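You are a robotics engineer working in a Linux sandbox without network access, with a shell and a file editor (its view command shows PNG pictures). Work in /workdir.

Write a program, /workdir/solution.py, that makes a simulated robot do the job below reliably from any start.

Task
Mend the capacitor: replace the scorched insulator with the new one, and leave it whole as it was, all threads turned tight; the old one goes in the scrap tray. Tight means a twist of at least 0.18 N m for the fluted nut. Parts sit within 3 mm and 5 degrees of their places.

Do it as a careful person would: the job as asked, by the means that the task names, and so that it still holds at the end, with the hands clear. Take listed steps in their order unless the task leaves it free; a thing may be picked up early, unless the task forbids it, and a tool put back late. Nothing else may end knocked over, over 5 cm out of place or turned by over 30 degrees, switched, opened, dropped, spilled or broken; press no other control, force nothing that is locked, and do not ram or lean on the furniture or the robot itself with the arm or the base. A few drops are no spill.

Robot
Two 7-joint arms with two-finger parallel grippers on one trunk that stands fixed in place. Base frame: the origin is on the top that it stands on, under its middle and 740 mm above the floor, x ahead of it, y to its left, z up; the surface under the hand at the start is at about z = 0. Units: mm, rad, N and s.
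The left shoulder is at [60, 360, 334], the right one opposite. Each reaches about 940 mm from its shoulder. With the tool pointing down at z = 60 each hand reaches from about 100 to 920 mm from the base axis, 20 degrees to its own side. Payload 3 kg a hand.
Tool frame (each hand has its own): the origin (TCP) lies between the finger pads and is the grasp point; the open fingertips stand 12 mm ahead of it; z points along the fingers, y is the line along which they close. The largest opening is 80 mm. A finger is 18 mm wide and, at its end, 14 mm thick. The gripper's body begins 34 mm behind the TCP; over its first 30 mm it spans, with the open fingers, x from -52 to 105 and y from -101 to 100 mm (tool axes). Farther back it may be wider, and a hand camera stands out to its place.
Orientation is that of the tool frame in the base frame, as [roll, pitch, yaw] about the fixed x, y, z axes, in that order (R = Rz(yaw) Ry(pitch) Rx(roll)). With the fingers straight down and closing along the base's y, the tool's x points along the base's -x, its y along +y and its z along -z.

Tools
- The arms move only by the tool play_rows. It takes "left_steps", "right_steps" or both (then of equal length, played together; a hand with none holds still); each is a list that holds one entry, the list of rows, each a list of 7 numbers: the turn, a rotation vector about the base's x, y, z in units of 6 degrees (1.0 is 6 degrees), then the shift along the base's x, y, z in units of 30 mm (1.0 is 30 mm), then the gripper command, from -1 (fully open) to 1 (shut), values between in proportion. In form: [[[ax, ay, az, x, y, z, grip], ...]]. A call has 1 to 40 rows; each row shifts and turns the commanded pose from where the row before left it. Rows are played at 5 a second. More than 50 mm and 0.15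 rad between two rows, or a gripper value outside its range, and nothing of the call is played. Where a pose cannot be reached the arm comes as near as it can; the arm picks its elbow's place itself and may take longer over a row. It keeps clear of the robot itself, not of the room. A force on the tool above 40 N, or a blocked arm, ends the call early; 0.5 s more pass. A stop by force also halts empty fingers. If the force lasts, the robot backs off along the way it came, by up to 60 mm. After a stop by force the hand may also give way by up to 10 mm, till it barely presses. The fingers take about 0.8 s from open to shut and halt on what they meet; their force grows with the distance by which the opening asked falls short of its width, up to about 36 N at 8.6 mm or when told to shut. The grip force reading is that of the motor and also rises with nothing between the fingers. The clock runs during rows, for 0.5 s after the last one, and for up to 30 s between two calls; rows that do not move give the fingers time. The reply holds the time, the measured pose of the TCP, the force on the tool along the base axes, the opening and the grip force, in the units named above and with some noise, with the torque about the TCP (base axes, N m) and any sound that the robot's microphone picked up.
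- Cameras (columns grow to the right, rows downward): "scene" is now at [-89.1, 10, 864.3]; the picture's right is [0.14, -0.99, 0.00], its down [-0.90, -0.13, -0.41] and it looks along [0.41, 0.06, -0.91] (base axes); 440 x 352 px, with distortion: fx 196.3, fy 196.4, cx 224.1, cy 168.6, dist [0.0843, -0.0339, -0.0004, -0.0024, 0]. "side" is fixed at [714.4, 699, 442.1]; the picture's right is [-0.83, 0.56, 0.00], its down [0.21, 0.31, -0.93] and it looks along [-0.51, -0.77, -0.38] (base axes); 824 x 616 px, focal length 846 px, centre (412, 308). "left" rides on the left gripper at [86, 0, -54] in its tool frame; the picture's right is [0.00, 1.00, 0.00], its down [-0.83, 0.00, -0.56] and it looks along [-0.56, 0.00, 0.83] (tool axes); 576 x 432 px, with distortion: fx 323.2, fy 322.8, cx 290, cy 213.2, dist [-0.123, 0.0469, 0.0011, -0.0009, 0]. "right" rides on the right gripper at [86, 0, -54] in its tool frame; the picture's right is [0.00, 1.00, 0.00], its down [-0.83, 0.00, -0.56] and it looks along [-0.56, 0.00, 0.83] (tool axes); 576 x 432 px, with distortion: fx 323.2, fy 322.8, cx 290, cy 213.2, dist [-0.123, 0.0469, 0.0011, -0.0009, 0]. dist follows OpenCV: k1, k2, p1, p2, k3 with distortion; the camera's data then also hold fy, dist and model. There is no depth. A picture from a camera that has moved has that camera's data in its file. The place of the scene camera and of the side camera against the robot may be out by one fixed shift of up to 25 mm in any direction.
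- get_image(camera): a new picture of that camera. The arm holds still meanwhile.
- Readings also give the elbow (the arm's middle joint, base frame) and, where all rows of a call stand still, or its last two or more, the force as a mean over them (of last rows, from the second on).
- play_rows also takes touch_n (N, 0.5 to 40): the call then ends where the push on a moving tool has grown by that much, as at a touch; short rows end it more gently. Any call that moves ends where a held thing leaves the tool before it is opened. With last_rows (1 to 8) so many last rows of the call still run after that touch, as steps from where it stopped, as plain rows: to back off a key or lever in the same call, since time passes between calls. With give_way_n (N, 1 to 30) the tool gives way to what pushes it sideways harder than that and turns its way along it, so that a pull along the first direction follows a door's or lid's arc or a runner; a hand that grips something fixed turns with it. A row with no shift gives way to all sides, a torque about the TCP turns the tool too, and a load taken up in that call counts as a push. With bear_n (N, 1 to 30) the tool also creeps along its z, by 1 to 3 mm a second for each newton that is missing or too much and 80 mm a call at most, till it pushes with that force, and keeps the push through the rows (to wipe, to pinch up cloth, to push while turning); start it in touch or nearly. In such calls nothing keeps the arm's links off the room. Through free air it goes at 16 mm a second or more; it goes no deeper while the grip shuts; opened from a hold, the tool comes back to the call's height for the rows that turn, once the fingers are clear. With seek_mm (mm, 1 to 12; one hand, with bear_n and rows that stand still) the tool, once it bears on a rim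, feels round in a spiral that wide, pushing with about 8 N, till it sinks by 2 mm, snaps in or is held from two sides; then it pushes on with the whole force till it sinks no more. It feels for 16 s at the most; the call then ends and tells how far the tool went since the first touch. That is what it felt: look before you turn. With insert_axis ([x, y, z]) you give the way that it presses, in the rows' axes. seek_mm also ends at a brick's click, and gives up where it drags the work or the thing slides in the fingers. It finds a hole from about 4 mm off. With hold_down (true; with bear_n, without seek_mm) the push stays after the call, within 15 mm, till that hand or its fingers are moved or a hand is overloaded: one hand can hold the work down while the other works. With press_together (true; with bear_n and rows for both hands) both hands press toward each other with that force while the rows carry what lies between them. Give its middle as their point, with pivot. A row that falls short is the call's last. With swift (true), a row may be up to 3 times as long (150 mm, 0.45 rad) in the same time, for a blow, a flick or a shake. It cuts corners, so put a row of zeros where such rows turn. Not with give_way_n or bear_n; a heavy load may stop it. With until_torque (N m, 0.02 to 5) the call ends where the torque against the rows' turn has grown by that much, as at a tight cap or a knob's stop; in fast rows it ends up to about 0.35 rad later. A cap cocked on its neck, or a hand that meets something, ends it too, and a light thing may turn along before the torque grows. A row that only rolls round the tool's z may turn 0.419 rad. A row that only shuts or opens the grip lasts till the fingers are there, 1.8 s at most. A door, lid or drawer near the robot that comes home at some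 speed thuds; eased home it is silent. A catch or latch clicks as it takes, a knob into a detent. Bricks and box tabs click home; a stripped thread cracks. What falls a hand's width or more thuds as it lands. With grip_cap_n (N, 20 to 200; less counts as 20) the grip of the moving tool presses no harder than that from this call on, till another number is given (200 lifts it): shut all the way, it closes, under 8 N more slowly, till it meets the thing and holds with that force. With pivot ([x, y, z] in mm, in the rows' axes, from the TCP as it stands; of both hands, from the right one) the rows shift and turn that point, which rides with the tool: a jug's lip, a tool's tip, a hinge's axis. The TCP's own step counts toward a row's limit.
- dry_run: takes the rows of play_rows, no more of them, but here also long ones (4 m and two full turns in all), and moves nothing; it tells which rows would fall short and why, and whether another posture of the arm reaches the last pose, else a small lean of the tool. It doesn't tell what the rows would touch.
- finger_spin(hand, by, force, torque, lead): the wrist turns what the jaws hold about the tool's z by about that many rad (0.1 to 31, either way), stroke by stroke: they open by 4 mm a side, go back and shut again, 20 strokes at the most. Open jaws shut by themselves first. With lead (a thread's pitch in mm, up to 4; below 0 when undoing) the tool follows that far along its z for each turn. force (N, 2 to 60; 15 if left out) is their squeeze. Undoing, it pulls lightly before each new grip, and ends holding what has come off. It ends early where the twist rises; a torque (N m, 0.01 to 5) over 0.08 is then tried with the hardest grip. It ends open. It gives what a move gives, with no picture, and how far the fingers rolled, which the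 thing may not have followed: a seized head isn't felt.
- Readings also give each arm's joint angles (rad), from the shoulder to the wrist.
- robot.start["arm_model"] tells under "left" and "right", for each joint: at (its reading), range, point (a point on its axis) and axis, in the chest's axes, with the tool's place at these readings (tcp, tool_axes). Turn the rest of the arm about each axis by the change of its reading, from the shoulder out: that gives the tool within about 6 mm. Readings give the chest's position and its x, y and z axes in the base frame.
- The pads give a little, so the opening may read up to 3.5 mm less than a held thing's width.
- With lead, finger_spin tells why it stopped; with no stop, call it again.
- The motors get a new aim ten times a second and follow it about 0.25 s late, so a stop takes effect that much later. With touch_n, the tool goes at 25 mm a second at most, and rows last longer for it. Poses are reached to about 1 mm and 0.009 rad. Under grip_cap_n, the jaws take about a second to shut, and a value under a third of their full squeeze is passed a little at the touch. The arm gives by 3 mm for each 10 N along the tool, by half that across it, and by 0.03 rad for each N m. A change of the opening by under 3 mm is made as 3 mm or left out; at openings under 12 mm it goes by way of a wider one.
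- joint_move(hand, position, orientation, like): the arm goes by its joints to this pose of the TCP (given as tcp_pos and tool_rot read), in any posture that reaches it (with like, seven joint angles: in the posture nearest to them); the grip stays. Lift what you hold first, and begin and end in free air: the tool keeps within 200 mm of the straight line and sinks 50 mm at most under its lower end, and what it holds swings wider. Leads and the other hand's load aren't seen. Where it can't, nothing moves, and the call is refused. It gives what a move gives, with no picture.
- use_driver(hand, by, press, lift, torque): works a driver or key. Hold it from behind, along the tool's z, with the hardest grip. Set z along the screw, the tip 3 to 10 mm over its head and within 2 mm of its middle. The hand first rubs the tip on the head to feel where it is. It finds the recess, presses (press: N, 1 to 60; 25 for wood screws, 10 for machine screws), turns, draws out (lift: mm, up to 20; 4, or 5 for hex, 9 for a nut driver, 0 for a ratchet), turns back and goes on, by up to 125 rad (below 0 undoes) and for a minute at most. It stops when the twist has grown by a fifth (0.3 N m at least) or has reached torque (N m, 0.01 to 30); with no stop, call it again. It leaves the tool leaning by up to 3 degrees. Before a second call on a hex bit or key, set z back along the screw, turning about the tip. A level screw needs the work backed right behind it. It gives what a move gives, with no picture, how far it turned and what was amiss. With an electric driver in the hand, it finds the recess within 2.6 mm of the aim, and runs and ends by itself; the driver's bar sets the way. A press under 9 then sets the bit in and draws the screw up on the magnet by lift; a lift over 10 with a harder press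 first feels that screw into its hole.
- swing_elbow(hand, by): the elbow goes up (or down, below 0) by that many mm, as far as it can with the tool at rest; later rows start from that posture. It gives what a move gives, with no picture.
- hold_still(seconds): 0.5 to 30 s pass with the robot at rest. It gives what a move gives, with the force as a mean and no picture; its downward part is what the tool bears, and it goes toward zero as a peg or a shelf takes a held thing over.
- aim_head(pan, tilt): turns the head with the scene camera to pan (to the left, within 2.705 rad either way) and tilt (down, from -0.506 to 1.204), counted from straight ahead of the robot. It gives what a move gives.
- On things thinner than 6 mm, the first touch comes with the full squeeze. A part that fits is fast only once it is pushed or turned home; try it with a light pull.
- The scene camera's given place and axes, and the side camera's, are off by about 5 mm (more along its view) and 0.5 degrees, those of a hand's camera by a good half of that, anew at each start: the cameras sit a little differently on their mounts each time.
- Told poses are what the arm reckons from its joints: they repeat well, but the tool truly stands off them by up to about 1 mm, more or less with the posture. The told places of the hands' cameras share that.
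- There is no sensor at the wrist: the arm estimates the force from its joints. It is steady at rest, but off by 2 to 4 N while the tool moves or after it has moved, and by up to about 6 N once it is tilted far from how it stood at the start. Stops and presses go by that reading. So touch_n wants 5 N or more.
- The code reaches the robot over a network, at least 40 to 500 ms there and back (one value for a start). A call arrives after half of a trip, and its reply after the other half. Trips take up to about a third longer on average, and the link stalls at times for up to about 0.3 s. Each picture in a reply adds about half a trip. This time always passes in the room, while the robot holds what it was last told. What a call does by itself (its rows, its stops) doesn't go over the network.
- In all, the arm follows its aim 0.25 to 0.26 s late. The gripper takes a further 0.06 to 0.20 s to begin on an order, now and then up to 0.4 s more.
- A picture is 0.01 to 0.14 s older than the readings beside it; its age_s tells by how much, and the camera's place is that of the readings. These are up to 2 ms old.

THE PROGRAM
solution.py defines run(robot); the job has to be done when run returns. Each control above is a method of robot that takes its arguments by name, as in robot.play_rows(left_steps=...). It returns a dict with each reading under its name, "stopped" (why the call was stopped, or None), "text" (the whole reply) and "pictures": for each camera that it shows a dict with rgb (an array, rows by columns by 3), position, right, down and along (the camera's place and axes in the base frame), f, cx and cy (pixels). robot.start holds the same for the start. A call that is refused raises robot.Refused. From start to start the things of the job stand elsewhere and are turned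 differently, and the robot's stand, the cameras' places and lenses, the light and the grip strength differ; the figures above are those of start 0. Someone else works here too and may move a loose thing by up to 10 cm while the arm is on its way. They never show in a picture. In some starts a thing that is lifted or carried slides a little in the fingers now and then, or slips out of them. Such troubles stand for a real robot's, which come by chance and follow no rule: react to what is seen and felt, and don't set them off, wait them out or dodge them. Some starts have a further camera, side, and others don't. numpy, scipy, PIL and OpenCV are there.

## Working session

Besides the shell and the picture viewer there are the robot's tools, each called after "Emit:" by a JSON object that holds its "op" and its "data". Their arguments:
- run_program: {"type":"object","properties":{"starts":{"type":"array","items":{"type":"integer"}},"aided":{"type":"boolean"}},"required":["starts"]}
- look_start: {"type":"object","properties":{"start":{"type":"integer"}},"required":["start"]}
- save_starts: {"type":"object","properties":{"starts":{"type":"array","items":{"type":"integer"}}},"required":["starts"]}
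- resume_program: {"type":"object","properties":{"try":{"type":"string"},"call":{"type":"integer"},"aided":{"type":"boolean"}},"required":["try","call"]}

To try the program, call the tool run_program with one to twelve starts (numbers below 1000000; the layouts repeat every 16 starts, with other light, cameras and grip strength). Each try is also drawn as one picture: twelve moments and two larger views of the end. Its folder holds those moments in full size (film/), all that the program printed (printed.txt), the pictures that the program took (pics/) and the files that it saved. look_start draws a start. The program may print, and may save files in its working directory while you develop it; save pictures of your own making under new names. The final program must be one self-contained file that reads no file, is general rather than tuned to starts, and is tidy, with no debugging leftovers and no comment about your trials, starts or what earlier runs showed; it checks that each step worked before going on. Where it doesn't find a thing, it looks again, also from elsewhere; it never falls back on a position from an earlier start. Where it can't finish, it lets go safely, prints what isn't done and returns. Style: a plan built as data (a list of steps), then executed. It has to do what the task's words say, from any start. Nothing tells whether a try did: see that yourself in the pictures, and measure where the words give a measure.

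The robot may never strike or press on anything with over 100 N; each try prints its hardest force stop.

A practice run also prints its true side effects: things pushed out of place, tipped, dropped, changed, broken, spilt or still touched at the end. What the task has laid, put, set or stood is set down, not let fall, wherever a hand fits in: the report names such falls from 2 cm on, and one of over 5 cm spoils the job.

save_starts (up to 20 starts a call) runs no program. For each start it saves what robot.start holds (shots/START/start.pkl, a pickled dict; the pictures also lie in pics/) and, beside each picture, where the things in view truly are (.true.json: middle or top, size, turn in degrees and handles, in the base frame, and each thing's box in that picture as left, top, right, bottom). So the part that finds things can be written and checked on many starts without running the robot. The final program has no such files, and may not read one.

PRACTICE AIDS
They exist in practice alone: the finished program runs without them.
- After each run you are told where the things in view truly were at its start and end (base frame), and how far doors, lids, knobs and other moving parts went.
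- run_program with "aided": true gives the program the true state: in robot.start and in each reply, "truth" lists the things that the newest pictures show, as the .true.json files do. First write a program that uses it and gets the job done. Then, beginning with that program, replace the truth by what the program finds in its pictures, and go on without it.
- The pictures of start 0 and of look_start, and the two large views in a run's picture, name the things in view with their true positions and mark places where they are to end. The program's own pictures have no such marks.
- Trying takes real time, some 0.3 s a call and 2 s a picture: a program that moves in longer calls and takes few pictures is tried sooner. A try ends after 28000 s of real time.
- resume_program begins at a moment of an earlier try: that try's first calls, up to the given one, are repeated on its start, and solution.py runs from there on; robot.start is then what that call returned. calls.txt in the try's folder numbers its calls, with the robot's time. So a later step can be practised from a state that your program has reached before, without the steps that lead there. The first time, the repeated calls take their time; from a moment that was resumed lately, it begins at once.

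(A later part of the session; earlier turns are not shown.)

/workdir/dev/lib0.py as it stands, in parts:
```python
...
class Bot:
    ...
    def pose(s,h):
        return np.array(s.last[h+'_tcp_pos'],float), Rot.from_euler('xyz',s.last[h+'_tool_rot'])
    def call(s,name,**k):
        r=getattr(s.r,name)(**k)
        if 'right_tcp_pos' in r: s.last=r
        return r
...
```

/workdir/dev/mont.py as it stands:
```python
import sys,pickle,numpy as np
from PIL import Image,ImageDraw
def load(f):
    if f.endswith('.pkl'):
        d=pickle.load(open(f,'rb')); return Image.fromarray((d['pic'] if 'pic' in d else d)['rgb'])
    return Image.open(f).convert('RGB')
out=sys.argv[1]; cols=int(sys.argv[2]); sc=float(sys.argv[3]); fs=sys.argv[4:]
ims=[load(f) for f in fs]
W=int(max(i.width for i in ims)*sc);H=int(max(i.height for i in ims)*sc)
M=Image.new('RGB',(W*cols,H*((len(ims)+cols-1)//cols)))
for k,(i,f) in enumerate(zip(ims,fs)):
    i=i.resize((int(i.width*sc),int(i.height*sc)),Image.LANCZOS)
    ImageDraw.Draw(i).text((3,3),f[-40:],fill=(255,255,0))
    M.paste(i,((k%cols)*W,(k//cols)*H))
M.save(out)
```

Emit:
{"op": "run_program", "data": {"starts": [0], "aided": true}}

```text
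start 0: the program ran to its end; ended at 251 s after 24 calls; force stops 0; side effects: hc nut1 is still touched; picture: runs/003_start0/film.png
truly, at the start (base frame, mm): capacitor chassis middle [302.0, 158.0, 46.0], turned -61.0 degrees; stand-off middle [278.0, 202.0, 28.0], turned -61.0 degrees; stand-off middle [326.0, 114.0, 28.0], turned -61.0 degrees; lower plate middle [302.0, 158.0, 45.0], turned -61.0 degrees; new insulator middle [202.0, -71.0, 25.0], turned -80.0 degrees; terminal plate middle [302.0, 158.0, 72.0], turned -61.0 degrees; clamp bridge middle [302.0, 158.0, 64.0], turned -61.0 degrees; fluted nut middle [278.0, 202.0, 76.0], turned -61.0 degrees; fluted nut middle [326.0, 114.0, 76.0], turned -61.0 degrees; scorched insulator middle [302.0, 158.0, 50.0], turned -61.0 degrees; scrap top [357.0, -118.0, 4.0], turned -91.0 degrees; leaflet middle [570.0, 94.0, 133.0], turned -85.0 degrees; plate rest middle [240.0, 400.0, 11.0], turned -90.0 degrees; scrap tray middle [357.0, -118.0, 18.0], turned -91.0 degrees
truly, at the end (base frame, mm): capacitor chassis middle [302.0, 158.0, 46.0], turned -62.0 degrees; stand-off middle [278.0, 202.0, 28.0], turned -62.0 degrees; stand-off middle [325.0, 114.0, 28.0], turned -62.0 degrees; lower plate middle [302.0, 158.0, 45.0], turned -62.0 degrees; new insulator middle [202.0, -71.0, 25.0], turned -80.0 degrees; terminal plate middle [302.0, 158.0, 72.0], turned -62.0 degrees; clamp bridge middle [302.0, 158.0, 64.0], turned -62.0 degrees; fluted nut middle [278.0, 202.0, 76.0], turned -62.0 degrees; fluted nut middle [326.0, 114.0, 119.0], turned 100.0 degrees; scorched insulator middle [302.0, 158.0, 50.0], turned -62.0 degrees; scrap top [357.0, -118.0, 4.0], turned -91.0 degrees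; leaflet middle [570.0, 94.0, 133.0], turned -85.0 degrees; insulator rest middle [202.0, -71.0, 11.0], turned -80.0 degrees; scrap tray middle [357.0, -118.0, 18.0], turned -91.0 degrees; plate rest middle [240.0, 400.0, 11.0], turned -90.0 degrees
 [0.14, 0.07, 0.23] w 48.0 0.1 q [0.731, 0.367, 0.316, 2.248, -0.22, 0.55, -0.862] stop None
a t 10.2 [327.4, 114.1, 82.7] [3.138, 0.004, -1.065] F [0.3, 1.7, 1.7] T [0.06, -0.06, 0.14] w 48.0 0.1 q [0.74, 0.436, 0.297, 2.231, -0.25, 0.506, -0.846] stop None
spin t 48.8 [325.7, 114.3, 84.3] [3.138, -0.003, -1.072] F [0.1, 0.1, 0.2] T [0.13, -0.1, 0.26] w 38.8 0.1 q [0.628, 0.452, 0.407, 2.225, -0.351, 0.531, -0.766] stop None
['fingers rolled: -6.283', 'strokes: 4']
[([278.0, 202.0, 76.0], -61.0, 0), ([326.0, 114.0, 77.0], -62.0, 0)]
spin t 86.2 [325.3, 114.6, 86.0] [3.136, -0.005, -1.066] F [0.5, -0.7, 1.9] T [0.22, 0.07, 0.18] w 38.8 0.0 q [0.56, 0.463, 0.473, 2.22, -0.405, 0.548, -0.733] stop None
['fingers rolled: -6.283', 'strokes: 4']
[([278.0, 202.0, 76.0], -61.0, 0), ([326.0, 114.0, 78.0], -62.0, 0)]
spin t 125.0 [325.9, 113.6, 88.0] [3.128, -0.002, -1.059] F [1.0, 0.7, 2.1] T [-0.05, 0.13, 0.33] w 38.8 0.2 q [0.513, 0.469, 0.518, 2.217, -0.422, 0.564, -0.733] stop None
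['fingers rolled: -6.283', 'strokes: 4']
[([278.0, 202.0, 76.0], -62.0, 0), ([326.0, 114.0, 80.0], -62.0, 0)]
spin t 162.4 [325.5, 114.2, 89.9] [3.115, 0.007, -1.059] F [-1.0, 0.2, -0.5] T [0.13, -0.24, 0.24] w 38.8 0.1 q [0.48, 0.476, 0.55, 2.211, -0.419, 0.578, -0.74] stop None
['fingers rolled: -6.283', 'strokes: 4']
[([278.0, 202.0, 76.0], -62.0, 0), ([326.0, 114.0, 81.0], -63.0, 0)]
spin t 199.9 [325.9, 113.8, 91.4] [3.103, 0.005, -1.065] F [0.0, 0.1, 1.5] T [0.09, -0.07, 0.1] w 38.8 0.1 q [0.461, 0.48, 0.571, 2.206, -0.415, 0.597, -0.742] stop None
['fingers rolled: -6.283', 'strokes: 4']
[([278.0, 202.0, 76.0], -62.0, 0), ([325.0, 114.0, 82.0], -65.0, 0)]
spin t 237.2 [326.2, 113.7, 93.2] [3.094, 0.01, -1.064] F [-1.4, 0.3, 0.8] T [0.1, -0.26, 0.32] w 38.4 0.1 q [0.447, 0.48, 0.585, 2.203, -0.407, 0.606, -0.75] stop None
['fingers rolled: -6.283', 'strokes: 4']
[([278.0, 202.0, 76.0], -62.0, 0), ([325.0, 114.0, 83.0], -70.0, 0)]
spin t 247.1 [326.5, 113.9, 98.9] [-3.093, -0.005, 1.901] F [-0.2, -1.1, -1.4] T [0.29, -0.14, 0.2] w 24.4 27.9 q [-0.017, 0.777, 1.068, 2.154, -0.916, 0.836, -3.4] stop it has come off its thread and is still held
['fingers rolled: -2.967', 'strokes: 2', 'stopped: it has come off its thread and is still held']
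[([278.0, 202.0, 76.0], -62.0, 0), ([326.0, 114.0, 89.0], 100.0, 5)]
up t 249.8 [327.1, 114.0, 129.2] [-3.093, -0.005, 1.901] F [-1.0, -0.7, -0.2] T [0.23, 0.06, 0.03] w 24.4 35.5 q [-0.07, 0.733, 1.141, 2.161, -0.857, 0.878, -3.431] stop None
```

```bash
cd /workdir/runs/003_start0; ls -l --time-style=full-iso . | head -20; head -5 printed.txt; python3 ../../dev/mont.py /tmp/a.png 3 1 p002* pics/*right.png; ls pics
```

```text
total 6256
-rw-r--r-- 1 agent agent     495 1970-01-01 00:00:00.000000000 +0000 calls.txt
drwxr-xr-x 2 agent agent    4096 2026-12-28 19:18:03.175534079 +0000 film
-rw-r--r-- 1 agent agent 1059806 1970-01-01 00:00:00.000000000 +0000 film.png
-rw-r--r-- 1 agent agent  752809 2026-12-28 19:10:54.467891858 +0000 p001_right_nut.pkl
-rw-r--r-- 1 agent agent  752980 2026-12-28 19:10:56.260973731 +0000 p002_right_nut.pkl
-rw-r--r-- 1 agent agent 1528999 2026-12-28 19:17:39.226959774 +0000 p003_side_.pkl
-rw-r--r-- 1 agent agent  752818 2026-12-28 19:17:42.632277950 +0000 p004_right_.pkl
-rw-r--r-- 1 agent agent 1528966 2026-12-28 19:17:44.074357981 +0000 p005_side_.pkl
drwxr-xr-x 2 agent agent    4096 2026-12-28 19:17:44.056248898 +0000 pics
-rw-r--r-- 1 agent agent    2743 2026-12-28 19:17:41.070290313 +0000 printed.txt
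-rw-r--r-- 1 agent agent    2973 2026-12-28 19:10:48.962748760 +0000 solution.py
a t 6.3 [326.6, 114.8, 150.1] [3.138, -0.004, -1.064] F [-1.1, 0.5, -0.2] T [0.16, -0.11, 0.24] w 48.0 0.0 q [0.712, 0.283, 0.344, 2.236, -0.159, 0.649, -0.906] stop None
a t 7.8 [325.5, 113.8, 110.5] [-3.136, 0.0, -1.065] F [1.4, -0.1, 0.0] T [0.14, 0.07, 0.23] w 48.0 0.1 q [0.731, 0.367, 0.316, 2.248, -0.22, 0.55, -0.862] stop None
a t 10.2 [327.4, 114.1, 82.7] [3.138, 0.004, -1.065] F [0.3, 1.7, 1.7] T [0.06, -0.06, 0.14] w 48.0 0.1 q [0.74, 0.436, 0.297, 2.231, -0.25, 0.506, -0.846] stop None
spin t 48.8 [325.7, 114.3, 84.3] [3.138, -0.003, -1.072] F [0.1, 0.1, 0.2] T [0.13, -0.1, 0.26] w 38.8 0.1 q [0.628, 0.452, 0.407, 2.225, -0.351, 0.531, -0.766] stop None
['fingers rolled: -6.283', 'strokes: 4']
000_left.json
000_left.png
000_right.json
000_right.png
000_scene.json
000_scene.png
000_side.json
000_side.png
005_right.json
005_right.png
007_right.json
007_right.png
010_right.json
010_right.png
013_right.json
013_right.png
016_right.json
016_right.png
019_right.json
019_right.png
022_right.json
022_right.png
025_right.json
025_right.png
027_right.json
027_right.png
028_side.json
028_side.png
031_right.json
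031_right.png
032_side.json
032_side.png
```

View /workdir/runs/003_start0/film.png

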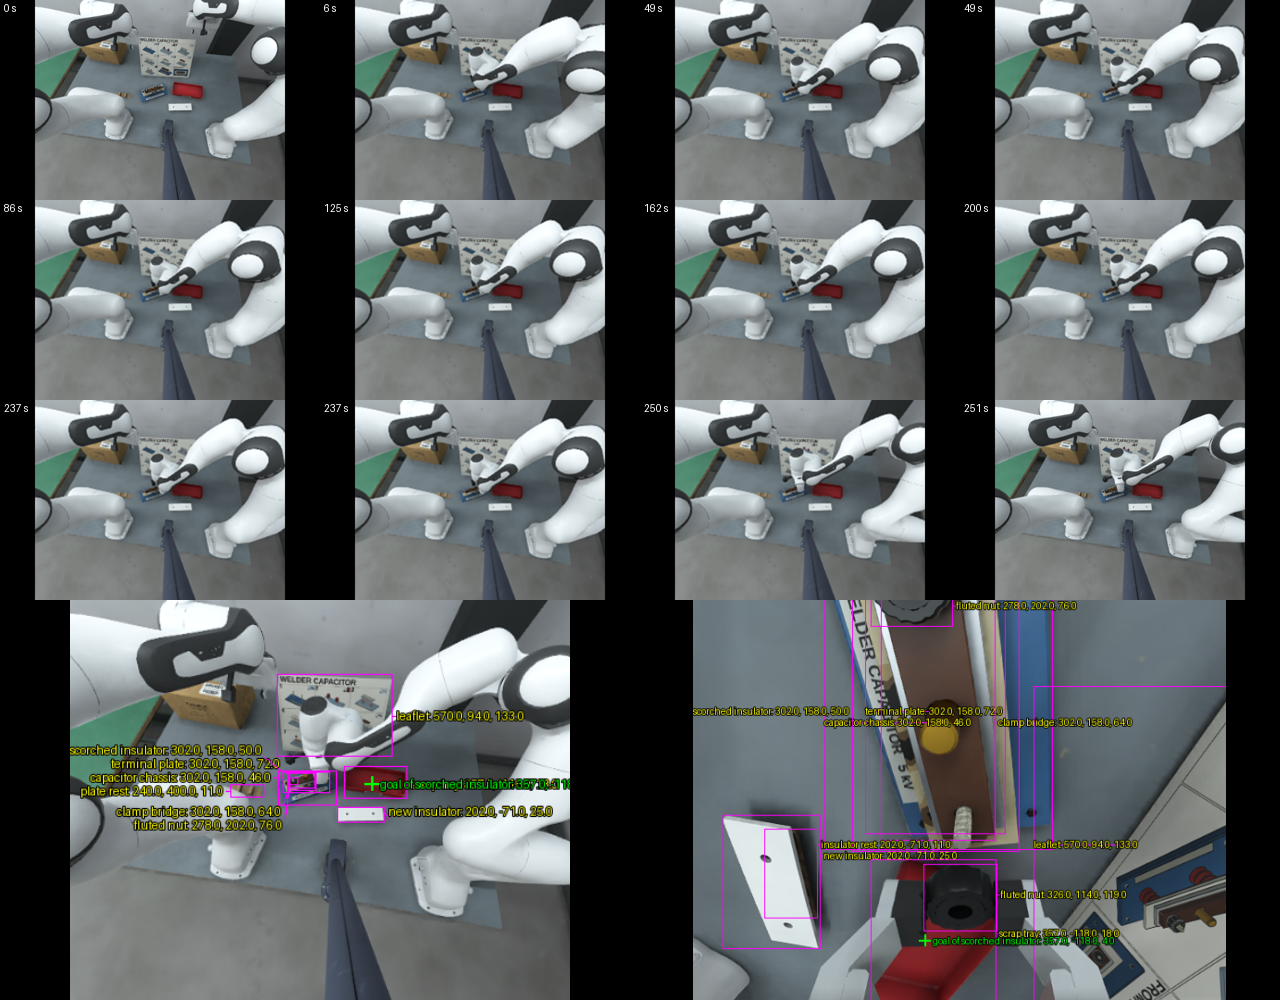

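```bash
cd /workdir; cat dev/lib0.py > solution.py; cat >> solution.py <<'E'
def extra(r):
    return [l for l in r['text'].split('\n') if not l.startswith(('left_','right_','chest','head','clock'))]
def run(robot):
    b=Bot(robot); h='right'
    cmd=[None,None]
    def rows(d,w=(0,0,0),n=1,pad=0,tag='',**k):
        d=np.array(d,float); w=np.array(w,float)
        rr=[[*map(float,np.degrees(w)/6/n),*map(float,d/30/n),-1]]*n+[[0]*6+[-1]]*pad
        t0=b.last['clock']
        r=b.call('play_rows',right_steps=[rr],**k)
        cmd[0]=cmd[0]+d; cmd[1]=Rot.from_rotvec(w)*cmd[1]
        p,R=b.pose(h)
        print(tag,np.round(d,1),np.round(w,3),n,pad,'dt %.1f'%(r['clock']-t0),'err',np.round(p-cmd[0],2),np.round((R*cmd[1].inv()).as_rotvec()*1000,0),'F',r['right_ft_force'],r['right_torque'],'q',np.round(r['right_joint angles'],2)[[0,2,6]],r['stopped'])
    cmd[0],cmd[1]=b.pose(h)
    rows([-250,0,60],n=7)
    rows([-100,280,-200],(0,0,2.0),n=15)
    rows([0,0,0]); rows([0,0,0],pad=4)
    for i in range(4): rows([0.5,0,0])
    for i in range(4): rows([0,-0.5,0])
    for i in range(3): rows([0,0,-0.5])
    rows([0,0,-30],n=3); rows([0,0,30],n=3); rows([0,0,-30],n=10);rows([0,0,30],n=1); rows([0,0,-30],n=1,pad=3)
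    for i in range(2): rows([0,0,0],(0.005,0,0))
    for i in range(2): rows([0,0,0],(-0.005,0,0))
    try:
        rows([0,0,0],(0,0,-2.0),n=5)
        for i in range(3):
            rows([0,0,0.8],(0,0,4.0),n=10)
            rows([0,0,0],(0,0,-4.0),n=10)
        for i in range(5):
            rows([0,0,0],(0,0,0.8),n=2)
    except robot.Refused as e: print('refused',e)
    r=robot.dry_run(right_steps=[[[0,0,0,-7,-10,-3,-1]]]); print(r)
    r=robot.dry_run(right_steps=[[[0,0,0,-7,5,-1,-1]]]); print(r)
E
```

```text
(no output)
```

Emit:
{"op": "run_program", "data": {"starts": [0]}}

```text
start 0: the program ran to its end; ended at 61 s after 38 calls; force stops 0; side effects: none; picture: runs/004_start0/film.png
truly, at the start (base frame, mm): capacitor chassis middle [302.0, 158.0, 46.0], turned -61.0 degrees; stand-off middle [278.0, 202.0, 28.0], turned -61.0 degrees; stand-off middle [326.0, 114.0, 28.0], turned -61.0 degrees; lower plate middle [302.0, 158.0, 45.0], turned -61.0 degrees; new insulator middle [202.0, -71.0, 25.0], turned -80.0 degrees; terminal plate middle [302.0, 158.0, 72.0], turned -61.0 degrees; clamp bridge middle [302.0, 158.0, 64.0], turned -61.0 degrees; fluted nut middle [278.0, 202.0, 76.0], turned -61.0 degrees; fluted nut middle [326.0, 114.0, 76.0], turned -61.0 degrees; scorched insulator middle [302.0, 158.0, 50.0], turned -61.0 degrees; scrap top [357.0, -118.0, 4.0], turned -91.0 degrees; leaflet middle [570.0, 94.0, 133.0], turned -85.0 degrees; plate rest middle [240.0, 400.0, 11.0], turned -90.0 degrees; scrap tray middle [357.0, -118.0, 18.0], turned -91.0 degrees
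truly, at the end (base frame, mm): capacitor chassis middle [302.0, 158.0, 46.0], turned -61.0 degrees; stand-off middle [278.0, 202.0, 28.0], turned -61.0 degrees; stand-off middle [326.0, 114.0, 28.0], turned -61.0 degrees; lower plate middle [302.0, 158.0, 45.0], turned -61.0 degrees; new insulator middle [202.0, -71.0, 25.0], turned -80.0 degrees; terminal plate middle [302.0, 158.0, 72.0], turned -61.0 degrees; clamp bridge middle [302.0, 158.0, 64.0], turned -61.0 degrees; fluted nut middle [278.0, 202.0, 76.0], turned -61.0 degrees; fluted nut middle [326.0, 114.0, 76.0], turned -61.0 degrees; scorched insulator middle [302.0, 158.0, 50.0], turned -61.0 degrees; scrap top [357.0, -118.0, 4.0], turned -91.0 degrees; leaflet middle [570.0, 94.0, 133.0], turned -85.0 degrees; insulator rest middle [202.0, -71.0, 11.0], turned -80.0 degrees; plate rest middle [240.0, 400.0, 11.0], turned -90.0 degrees; scrap tray middle [357.0, -118.0, 18.0], turned -91.0 degrees
  0.   ] 1 0 dt 1.0 err [-0.6  0.5  0.2] [-4.  2. -0.] F [0.1, 1.1, 1.9] [0.05, 0.03, 0.31] q [ 0.75  0.38 -0.73] None
 [0. 0. 0.] [ 0.  0. -2.] 5 0 dt 1.9 err [0.4 0.8 0.6] [ 0.  5. -9.] F [0.9, 0.6, 0.2] [0.01, 0.04, 0.09] q [1.08 0.04 1.14] None
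 [0.  0.  0.8] [0. 0. 4.] 10 0 dt 2.9 err [0.  0.3 0.5] [-1. -4.  5.] F [-0.5, -2.0, 0.0] [0.32, -0.1, 0.13] q [ 0.43  0.7  -2.58] None
 [0. 0. 0.] [ 0.  0. -4.] 10 0 dt 2.9 err [-0.2  0.4  0.2] [ 2. -0. -8.] F [-2.1, -0.8, 1.0] [0.27, -0.26, 0.04] q [1.07 0.06 1.15] None
 [0.  0.  0.8] [0. 0. 4.] 10 0 dt 2.8 err [-0.8  0.3  0.6] [-1. -4.  7.] F [1.1, -0.5, 0.1] [0.19, 0.01, 0.21] q [ 0.45  0.68 -2.59] None
 [0. 0. 0.] [ 0.  0. -4.] 10 0 dt 2.9 err [-0.3  0.3  1. ] [  6.  -0. -11.] F [-0.4, 0.8, 1.1] [0.1, -0.08, 0.24] q [1.09 0.03 1.14] None
 [0.  0.  0.8] [0. 0. 4.] 10 0 dt 2.9 err [-0.5  0.9  1.3] [-2. -6.  7.] F [0.9, -0.4, 1.1] [0.24, 0.07, 0.17] q [ 0.45  0.69 -2.59] None
 [0. 0. 0.] [ 0.  0. -4.] 10 0 dt 2.9 err [0.7 0.4 1.5] [ 4. -0. -7.] F [-1.2, 2.2, 0.6] [-0.17, -0.06, 0.1] q [1.08 0.04 1.14] None
 [0. 0. 0.] [0.  0.  0.8] 2 0 dt 1.3 err [-0.2  1.1  0.9] [1. 1. 4.] F [1.9, 1.2, -0.1] [-0.1, 0.0, 0.11] q [0.95 0.18 0.39] None
 [0. 0. 0.] [0.  0.  0.8] 2 0 dt 1.3 err [-0.7  0.9  1.2] [-0.  1.  6.] F [-0.1, -0.1, 0.3] [0.01, -0.01, 0.06] q [ 0.82  0.31 -0.36] None
 [0. 0. 0.] [0.  0.  0.8] 2 0 dt 1.3 err [-0.1  0.9  0.9] [-2. -1. 10.] F [-1.2, 0.9, 2.5] [0.11, -0.26, 0.12] q [ 0.72  0.41 -1.12] None
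 [0. 0. 0.] [0.  0.  0.8] 2 0 dt 1.4 err [0.1 0.9 1.4] [ 2. -5.  9.] F [-1.1, -0.2, 1.0] [0.11, -0.19, 0.03] q [ 0.58  0.55 -1.86] None
 [0. 0. 0.] [0.  0.  0.8] 2 0 dt 1.3 err [-0.4  1.   1.4] [3. 4. 5.] F [0.3, 0.5, -0.7] [0.35, 0.1, -0.03] q [ 0.44  0.7  -2.59] None
{'stopped': None, 'text': 'right hand would fall short: row 1 (row 1: joint 4, 7 at its end (1 is at the shoulder); short by 20.0 mm and 0.0 rad; another posture of the arm reaches the last pose)', 'right hand would fall short': 'row 1 (row 1: joint 4, 7 at its end (1 is at the shoulder); short by 20.0 mm and 0.0 rad; another posture of the arm reaches the last pose)', 'pictures': {}}
{'stopped': None, 'text': 'right hand would fall short: row 1 (row 1: the arm would meet the other arm; short by 108.0 mm and 0.0 rad; no clear posture reaches the last pose from here)', 'right hand would fall short': 'row 1 (row 1: the arm would meet the other arm; short by 108.0 mm and 0.0 rad; no clear posture reaches the last pose from here)', 'pictures': {}}
```

```bash
cd /workdir; cat runs/004*/printed.txt | cut -c1-900
```

```text
 [-250.    0.   60.] [0. 0. 0.] 7 0 dt 2.3 err [0.4 0.1 0.1] [ 0. -2.  0.] F [-0.9, -0.6, 0.2] [0.23, -0.03, -0.04] q [0.42 0.17 0.54] None
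 [-100.  280. -200.] [0. 0. 2.] 15 0 dt 3.9 err [-0.7  0.7 -0.2] [0. 4. 5.] F [-1.4, 0.9, 0.5] [0.14, -0.07, 0.16] q [ 0.75  0.39 -0.76] None
 [0. 0. 0.] [0. 0. 0.] 1 0 dt 1.1 err [-0.5  0.4  0.2] [2. 5. 1.] F [-1.5, 0.7, 0.3] [0.15, -0.07, 0.17] q [ 0.75  0.39 -0.76] None
 [0. 0. 0.] [0. 0. 0.] 1 4 dt 1.9 err [-0.5  0.4  0.2] [2. 5. 1.] F [-1.4, 0.8, 0.5] [0.14, -0.08, 0.17] q [ 0.75  0.39 -0.76] None
 [0.5 0.  0. ] [0. 0. 0.] 1 0 dt 1.1 err [0.  0.6 0.1] [2. 5. 1.] F [-1.7, 0.9, 0.0] [0.06, -0.19, 0.25] q [ 0.75  0.39 -0.76] None
 [0.5 0.  0. ] [0. 0. 0.] 1 0 dt 1.1 err [-0.5  0.6  0.1] [2. 5. 1.] F [-1.8, 0.9, -0.1] [0.07, -0.2, 0.24] q [ 0.75  0.39 -0.76] None
 [0.5 0.  0. ] [0. 0. 0.] 1 0 dt 1.1 err [0.  0.9 0.2] [2. 5. 1.] F [-1.5, 1.0, -0.1] [0.0, -0.13, 0.3] q [ 0.75  0.39 -0.76] None
 [0.5 0.  0. ] [0. 0. 0.] 1 0 dt 1.0 err [-0.6  0.9  0.2] [2. 5. 1.] F [-1.6, 1.0, -0.1] [0.0, -0.15, 0.29] q [ 0.75  0.39 -0.76] None
 [ 0.  -0.5  0. ] [0. 0. 0.] 1 0 dt 1.1 err [-0.5  0.1  0. ] [3. 6. 1.] F [-1.2, 1.8, 0.3] [-0.15, -0.09, 0.23] q [ 0.74  0.39 -0.76] None
 [ 0.  -0.5  0. ] [0. 0. 0.] 1 0 dt 1.1 err [-0.5  0.6  0. ] [2. 5. 1.] F [-1.3, 1.9, 0.3] [-0.17, -0.11, 0.23] q [ 0.74  0.39 -0.76] None
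 [ 0.  -0.5  0. ] [0. 0. 0.] 1 0 dt 1.0 err [-0.4  0.4  0.5] [3. 6. 1.] F [-1.0, 1.5, 0.6] [0.02, -0.05, 0.21] q [ 0.74  0.39 -0.76] None
 [ 0.  -0.5  0. ] [0. 0. 0.] 1 0 dt 1.1 err [-0.5  1.   0.3] [2. 5. 1.] F [-0.9, 1.3, 0.9] [0.05, -0.02, 0.2] q [ 0.74  0.39 -0.76] None
 [ 0.   0.  -0.5] [0. 0. 0.] 1 0 dt 1.0 err [-0.5  1.   0.8] [2. 5. 1.] F [-1.1, 1.1, 0.9] [0.06, -0.05, 0.2] q [ 0.74  0.39 -0.76] None
 [ 0.   0.  -0.5] [0. 0. 0.] 1 0 dt 1.2 err [-0.4  0.9  0.1] [2. 5. 1.] F [-1.1, 1.5, 1.3] [-0.08, -0.11, 0.16] q [ 0.74  0.39 -0.76] None
 [ 0.   0.  -0.5] [0. 0. 0.] 1 0 dt 1.1 err [-0.4  0.9  0.8] [2. 5. 1.] F [-1.0, 1.5, 1.5] [-0.08, -0.1, 0.18] q [ 0.74  0.39 -0.76] None
 [  0.   0. -30.] [0. 0. 0.] 3 0 dt 1.4 err [-0.7  0.7  0.7] [2. 5. 1.] F [0.7, 1.6, 1.6] [0.0, 0.07, 0.17] q [ 0.76  0.37 -0.74] None
 [ 0.  0. 30.] [0. 0. 0.] 3 0 dt 1.5 err [0. 0. 0.] [3. 6. 1.] F [1.4, -0.1, -0.9] [0.13, 0.11, 0.16] q [ 0.74  0.39 -0.76] None
 [  0.   0. -30.] [0. 0. 0.] 10 0 dt 2.9 err [-0.5  0.8  0.5] [2. 5. 1.] F [-0.6, 1.1, 0.0] [0.15, 0.05, 0.2] q [ 0.75  0.37 -0.74] None
 [ 0.  0. 30.] [0. 0. 0.] 1 0 dt 1.1 err [0.2 0.3 0.1] [-3.  3. -0.] F [2.3, 1.1, 0.7] [0.1, 0.16, 0.09] q [ 0.74  0.39 -0.75] None
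 [  0.   0. -30.] [0. 0. 0.] 1 3 dt 1.7 err [-0.7  0.5  0.3] [-3.  1. -0.] F [0.3, 1.5, 2.5] [0.14, -0.13, 0.33] q [ 0.75  0.38 -0.73] None
 [0. 0. 0.] [0.005 0.    0.   ] 1 0 dt 1.1 err [-0.5  0.5  0.4] [1. 3. 0.] F [0.3, 1.1, 1.7] [0.11, 0.01, 0.26] q [ 0.75  0.38 -0.73] None
 [0. 0. 0.] [0.005 0.    0.   ] 1 0 dt 1.1 err [-0.3  0.4  0.3] [-5.  2.  0.] F [0.3, 1.0, 1.8] [0.12, 0.01, 0.25] q [ 0.75  0.38 -0.73] None
 [0. 0. 0.] [-0.005  0.     0.   ] 1 0 dt 1.1 err [-0.3  0.4  0.4] [-0.  2.  0.] F [0.1, 1.2, 1.8] [0.1, -0.01, 0.26] q [ 0.75  0.38 -0.73] None
 [0. 0. 0.] [-0.005  0.     0.   ] 1 0 dt 1.0 err [-0.6  0.5  0.2] [-4.  2. -0.] F [0.1, 1.1, 1.9] [0.05, 0.03, 0.31] q [ 0.75  0.38 -0.73] None
 [0. 0. 0.] [ 0.  0. -2.] 5 0 dt 1.9 err [0.4 0.8 0.6] [ 0.  5. -9.] F [0.9, 0.6, 0.2] [0.01, 0.04, 0.09] q [1.08 0.04 1.14] None
 [0.  0.  0.8] [0. 0. 4.] 10 0 dt 2.9 err [0.  0.3 0.5] [-1. -4.  5.] F [-0.5, -2.0, 0.0] [0.32, -0.1, 0.13] q [ 0.43  0.7  -2.58] None
 [0. 0. 0.] [ 0.  0. -4.] 10 0 dt 2.9 err [-0.2  0.4  0.2] [ 2. -0. -8.] F [-2.1, -0.8, 1.0] [0.27, -0.26, 0.04] q [1.07 0.06 1.15] None
 [0.  0.  0.8] [0. 0. 4.] 10 0 dt 2.8 err [-0.8  0.3  0.6] [-1. -4.  7.] F [1.1, -0.5, 0.1] [0.19, 0.01, 0.21] q [ 0.45  0.68 -2.59] None
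 [0. 0. 0.] [ 0.  0. -4.] 10 0 dt 2.9 err [-0.3  0.3  1. ] [  6.  -0. -11.] F [-0.4, 0.8, 1.1] [0.1, -0.08, 0.24] q [1.09 0.03 1.14] None
 [0.  0.  0.8] [0. 0. 4.] 10 0 dt 2.9 err [-0.5  0.9  1.3] [-2. -6.  7.] F [0.9, -0.4, 1.1] [0.24, 0.07, 0.17] q [ 0.45  0.69 -2.59] None
 [0. 0. 0.] [ 0.  0. -4.] 10 0 dt 2.9 err [0.7 0.4 1.5] [ 4. -0. -7.] F [-1.2, 2.2, 0.6] [-0.17, -0.06, 0.1] q [1.08 0.04 1.14] None
 [0. 0. 0.] [0.  0.  0.8] 2 0 dt 1.3 err [-0.2  1.1  0.9] [1. 1. 4.] F [1.9, 1.2, -0.1] [-0.1, 0.0, 0.11] q [0.95 0.18 0.39] None
 [0. 0. 0.] [0.  0.  0.8] 2 0 dt 1.3 err [-0.7  0.9  1.2] [-0.  1.  6.] F [-0.1, -0.1, 0.3] [0.01, -0.01, 0.06] q [ 0.82  0.31 -0.36] None
 [0. 0. 0.] [0.  0.  0.8] 2 0 dt 1.3 err [-0.1  0.9  0.9] [-2. -1. 10.] F [-1.2, 0.9, 2.5] [0.11, -0.26, 0.12] q [ 0.72  0.41 -1.12] None
 [0. 0. 0.] [0.  0.  0.8] 2 0 dt 1.4 err [0.1 0.9 1.4] [ 2. -5.  9.] F [-1.1, -0.2, 1.0] [0.11, -0.19, 0.03] q [ 0.58  0.55 -1.86] None
 [0. 0. 0.] [0.  0.  0.8] 2 0 dt 1.3 err [-0.4  1.   1.4] [3. 4. 5.] F [0.3, 0.5, -0.7] [0.35, 0.1, -0.03] q [ 0.44  0.7  -2.59] None
{'stopped': None, 'text': 'right hand would fall short: row 1 (row 1: joint 4, 7 at its end (1 is at the shoulder); short by 20.0 mm and 0.0 rad; another posture of the arm reaches the last pose)', 'right hand would fall short': 'row 1 (row 1: joint 4, 7 at its end (1 is at the shoulder); short by 20.0 mm and 0.0 rad; another posture of the arm reaches the last pose)', 'pictures': {}}
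{'stopped': None, 'text': 'right hand would fall short: row 1 (row 1: the arm would meet the other arm; short by 108.0 mm and 0.0 rad; no clear posture reaches the last pose from here)', 'right hand would fall short': 'row 1 (row 1: the arm would meet the other arm; short by 108.0 mm and 0.0 rad; no clear posture reaches the last pose from here)', 'pictures': {}}
```

```bash
cd /workdir; cat > dev/lib1.py <<'E'
import numpy as np, pickle, math
from scipy.spatial.transform import Rotation as Rot
def down(yaw, tilt=0.0):
    return Rot.from_euler('xyz',[np.pi,0,yaw+np.pi])*Rot.from_euler('y',tilt)
def extra(r):
    return [l for l in r['text'].split('\n') if not l.startswith(('left_','right_','chest','head','clock','right j','left j'))]
class Arm:
    n=0
    def __init__(s,robot,h):
        s.r=robot; s.h=h; s.last=robot.start; s.g=1-2*s.last[h+'_width']/80
        if s.last[h+'_finger_force']>10: s.g=1
        s.sync()
    def meas(s):
        return np.array(s.last[s.h+'_tcp_pos'],float), Rot.from_euler('xyz',s.last[s.h+'_tool_rot'])
    def sync(s): s.p,s.R=s.meas()
    def show(s,tag):
        r=s.last;h=s.h; p,R=s.meas()
        print('%-8s t%.0f'%(tag,r['clock']),r[h+'_tcp_pos'],'e',np.round(p-s.p,1),np.round((R*s.R.inv()).as_rotvec()*1e3).astype(int),'F',r[h+'_ft_force'],'T',r[h+'_torque'],'w',r[h+'_width'],r[h+'_finger_force'],'q7',r[h+'_joint angles'][6],extra(r))
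    def play(s,rows,**k):
        for i in range(0,len(rows),40):
            part=rows[i:i+40]
            rr=[[*map(float,np.degrees(w)/6),*map(float,np.array(d)/30),float(g)] for w,d,g in part]
            s.last=s.r.play_rows(**{s.h+'_steps':[rr]},**k)
            for w,d,g in part: s.p=s.p+d; s.R=Rot.from_rotvec(w)*s.R; s.g=g
            if s.last['stopped']: s.sync(); break
        return s.last
    def move(s,p,R=None,step=40,rstep=0.14,width=None,pad=0,**k):
        if R is None: R=s.R
        g=s.g if width is None else 1-2*width/80
        d=np.array(p,float)-s.p; w=(R*s.R.inv()).as_rotvec()
        n=max(1,int(np.ceil(max(np.linalg.norm(d)/step,np.linalg.norm(w)/rstep))))
        return s.play([(w/n,d/n,g)]*n+[(np.zeros(3),np.zeros(3),g)]*pad,**k)
    def roll(s,a,dz=0,rstep=0.41,pad=0,**k):
        n=max(1,int(np.ceil(abs(a)/rstep))); ax=-s.R.as_matrix()[:,2]
        return s.play([(ax*a/n,np.array([0,0,dz/n]),s.g)]*n+[(np.zeros(3),np.zeros(3),s.g)]*pad,**k)
    def grip(s,w,n=1,**k):
        return s.play([(np.zeros(3),np.zeros(3),1-2*w/80)]*n,**k)
    def pic(s,tag='',c=None):
        c=c or s.h
        r=s.r.get_image(camera=c)
        p=r['pictures'][c]; Arm.n+=1
        pickle.dump(dict(pic=p,hand=s.h,last={k:v for k,v in s.last.items() if k!='pictures'},truth=r.get('truth')),open(f'p{Arm.n:03d}_{c}_{tag}.pkl','wb'))
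        s.truth=r.get('truth')
        return p
    def tr(s,name): return [(t['centre'],t['yaw'],t['tilt']) for t in s.truth if t['name']==name]
def truth(robot,name):
    return [t for t in robot.start['truth'] if t['name']==name]
E
cat dev/lib1.py > solution.py; cat >> solution.py <<'E'
def run(robot):
    a=Arm(robot,'right')
    c=truth(robot,'capacitor chassis')[0]; C=np.array(c['centre']); yaw=np.radians(c['yaw']-0.3)
    u=np.array([np.cos(yaw),np.sin(yaw),0]); y=yaw+np.pi
    a.move([450,-300,330],down(0)); a.pic('table')
    a.move([450,-300,30],down(0)); a.show('low')
    a.move([450,-300,0],step=1,touch_n=6); a.show('touch open')
    a.move([450,-300,30]); a.grip(0);a.move([450,-300,0],step=1,touch_n=6); a.show('touch shut')
    a.move([450,-300,200],width=40)
    parks=[(420,-300),(420,-360)]
    for k,sg in enumerate((1,-1)):
        N=C+sg*50*u; y0=-0.3
        a.move([N[0],N[1],160],down(y0),width=38); a.pic('nut')
        a.move([N[0],N[1],100]); a.move([N[0],N[1],82.5],step=5); a.show('at nut'); a.pic('atnut')
        for i in range(12):
            a.grip(0); a.show('shut')
            a.roll(4.4,4.4*1.25/6.283); a.show('rolled')
            z=a.meas()[0][2]
            a.move(a.p+[0,0,2.5],pad=2); a.show('pull')
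            if a.meas()[0][2]-z>1.8 and i>6: break
            a.move(a.p-[0,0,2.5])
            a.grip(36); a.roll(-4.4)
        a.pic('off'); print(a.tr('fluted nut'))
        a.move(a.p+[0,0,25],step=5,touch_n=10); a.show('lift'); a.pic('held'); print(a.tr('fluted nut'))
        a.move([N[0],N[1],140]); a.roll(-2.5)
        a.move([*parks[k],140],down(1.0)); a.move([*parks[k],25]); a.move([*parks[k],5],step=1,touch_n=6); a.show('set')
        a.grip(45); a.move([*parks[k],80]); a.pic('parked'); print(a.tr('fluted nut'))
        a.move([*parks[k],160])
    for name,z,w,park in (('clamp bridge',72,45,(520,-260)),('terminal plate',66,60,(520,-380)),('scorched insulator',59,75,(357,-118))):
        a.move([C[0],C[1],160],down(y),width=w); a.pic('over'); print(a.tr(name),a.tr('capacitor chassis'))
        a.move([C[0],C[1],110]); a.pic('over')
        a.move([C[0],C[1],z],step=5); a.show('at'); a.pic('at')
        a.grip(0); a.show('shut'); a.pic('shut')
        a.move([C[0],C[1],z+50],step=4,touch_n=12); a.show('lift'); a.pic('held'); print(a.tr(name)); a.pic('held','side')
        a.move([C[0],C[1],150])
        a.move([*park,150],down(np.pi/2 if name[0]=='s' else 0.0)); a.pic('carry'); a.move([*park,30]); a.move([*park,0],step=1,touch_n=6); a.show('set')
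        a.grip(w); a.move([*park,90]); a.pic('parked'); print(a.tr(name)); a.move([*park,160]); a.pic('parked')
E
```

```text
(no output)
```

Emit:
{"op": "run_program", "data": {"starts": [0], "aided": true}}

```text
start 0: the program ran to its end; ended at 379 s after 207 calls; force stops 1, the hardest at 40 N; side effects: none; picture: runs/005_start0/film.png
truly, at the start (base frame, mm): capacitor chassis middle [302.0, 158.0, 46.0], turned -61.0 degrees; stand-off middle [278.0, 202.0, 28.0], turned -61.0 degrees; stand-off middle [326.0, 114.0, 28.0], turned -61.0 degrees; lower plate middle [302.0, 158.0, 45.0], turned -61.0 degrees; new insulator middle [202.0, -71.0, 25.0], turned -80.0 degrees; terminal plate middle [302.0, 158.0, 72.0], turned -61.0 degrees; clamp bridge middle [302.0, 158.0, 64.0], turned -61.0 degrees; fluted nut middle [278.0, 202.0, 76.0], turned -61.0 degrees; fluted nut middle [326.0, 114.0, 76.0], turned -61.0 degrees; scorched insulator middle [302.0, 158.0, 50.0], turned -61.0 degrees; scrap top [357.0, -118.0, 4.0], turned -91.0 degrees; leaflet middle [570.0, 94.0, 133.0], turned -85.0 degrees; plate rest middle [240.0, 400.0, 11.0], turned -90.0 degrees; scrap tray middle [357.0, -118.0, 18.0], turned -91.0 degrees
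truly, at the end (base frame, mm): capacitor chassis middle [301.0, 158.0, 46.0], turned -62.0 degrees; stand-off middle [278.0, 202.0, 28.0], turned -62.0 degrees; stand-off middle [325.0, 113.0, 28.0], turned -62.0 degrees; lower plate middle [301.0, 158.0, 45.0], turned -62.0 degrees; new insulator middle [202.0, -71.0, 25.0], turned -80.0 degrees; terminal plate middle [519.0, -380.0, 19.0], turned 180.0 degrees; clamp bridge middle [521.0, -260.0, 5.0], turned -180.0 degrees; fluted nut middle [420.0, -361.0, 7.0], turned -131.0 degrees; fluted nut middle [420.0, -300.0, 7.0], turned -140.0 degrees; scorched insulator middle [357.0, -117.0, 7.0], turned -89.0 degrees; scrap top [360.0, -118.0, 4.0], turned -90.0 degrees; scrap tray middle [360.0, -118.0, 18.0], turned -90.0 degrees; insulator rest middle [202.0, -71.0, 11.0], turned -80.0 degrees; leaflet middle [570.0, 94.0, 133.0], turned -85.0 degrees; plate rest middle [240.0, 400.0, 11.0], turned -90.0 degrees
31.0, 0), ([420.0, -300.0, 7.0], -140.0, 0)]
[([301.0, 158.0, 64.0], -62.0, 0)] [([301.0, 158.0, 46.0], -62.0, 0)]
at       t286 [303.3, 157.4, 71.3] e [ 1.3 -0.6 -0.7] [ 2  3 -1] F [0.3, -1.3, -0.1] T [0.3, 0.01, 0.29] w 45.2 0.0 q7 -0.321 []
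shut     t288 [303.0, 157.2, 71.5] e [ 1.  -0.8 -0.5] [ 2  3 -1] F [-1.3, -2.1, 0.3] T [0.22, 0.1, 0.16] w 27.6 36.2 q7 -0.319 []
lift     t293 [303.0, 158.3, 121.1] e [ 1.   0.3 -0.9] [ 2  3 -1] F [-0.2, -0.9, -1.5] T [0.36, -0.1, 0.3] w 27.6 36.2 q7 -0.374 []
[([302.0, 159.0, 114.0], -62.0, 0)]
set      t305 [520.3, -259.6, 16.7] e [0. 0. 0.] [0 0 0] F [-1.7, -0.2, 3.1] T [0.26, 0.14, 0.18] w 27.2 36.2 q7 0.853 ["stopped in row 16 (right hand): the force on the tool changed by as much as was asked; the commanded pose now lies on the row's line, as far along as the tool got"]
[([521.0, -260.0, 5.0], -180.0, 0)]
[([301.0, 158.0, 72.0], -62.0, 0)] [([301.0, 158.0, 46.0], -62.0, 0)]
at       t320 [302.1, 158.6, 66.2] e [0.1 0.6 0.2] [-6 -7 -3] F [0.4, -0.4, 0.6] T [0.21, -0.13, 0.33] w 60.0 0.2 q7 -0.319 []
shut     t322 [302.1, 158.4, 66.3] e [0.1 0.4 0.3] [-6 -7 -3] F [0.6, -0.2, 0.5] T [0.23, -0.14, 0.33] w 39.2 35.7 q7 -0.319 []
lift     t326 [302.3, 158.0, 115.3] e [ 0.3  0.  -0.7] [-6 -7 -3] F [-0.9, 0.8, 0.0] T [0.09, -0.06, 0.16] w 39.2 36.2 q7 -0.375 []
[([302.0, 158.0, 121.0], -62.0, 0)]
set      t339 [520.1, -380.5, 12.9] e [0. 0. 0.] [0 0 0] F [-0.4, 1.1, 1.5] T [-0.01, -0.17, 0.29] w 39.2 36.3 q7 0.646 ["stopped in row 18 (right hand): the force on the tool changed by as much as was asked; the commanded pose now lies on the row's line, as far along as the tool got"]
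[([519.0, -380.0, 19.0], 180.0, 0)]
[([301.0, 158.0, 51.0], -62.0, 0)] [([301.0, 158.0, 46.0], -62.0, 0)]
at       t355 [302.7, 157.9, 59.6] e [ 0.7 -0.1  0.6] [ 0  4 -5] F [0.2, 0.4, 1.0] T [0.13, -0.09, 0.19] w 75.2 0.1 q7 -1.379 []
shut     t357 [302.2, 158.2, 59.4] e [0.2 0.2 0.4] [-1  6 -5] F [-0.5, 0.2, 1.4] T [0.12, -0.13, 0.15] w 53.2 35.3 q7 -1.377 []
lift     t362 [301.7, 158.6, 109.2] e [-0.3  0.6  0.2] [-1  6 -5] F [-1.3, -1.1, -0.5] T [0.19, -0.09, 0.07] w 53.2 35.7 q7 -1.311 []
[([302.0, 159.0, 100.0], -62.0, 0)]
set      t373 [356.9, -117.3, 19.4] e [0. 0. 0.] [0 0 0] F [-0.1, 1.0, -0.8] T [0.04, -0.04, 0.24] w 53.2 35.8 q7 -1.719 ["stopped in row 14 (right hand): the force on the tool changed by as much as was asked; the commanded pose now lies on the row's line, as far along as the tool got"]
[([357.0, -117.0, 7.0], -89.0, 0)]
```

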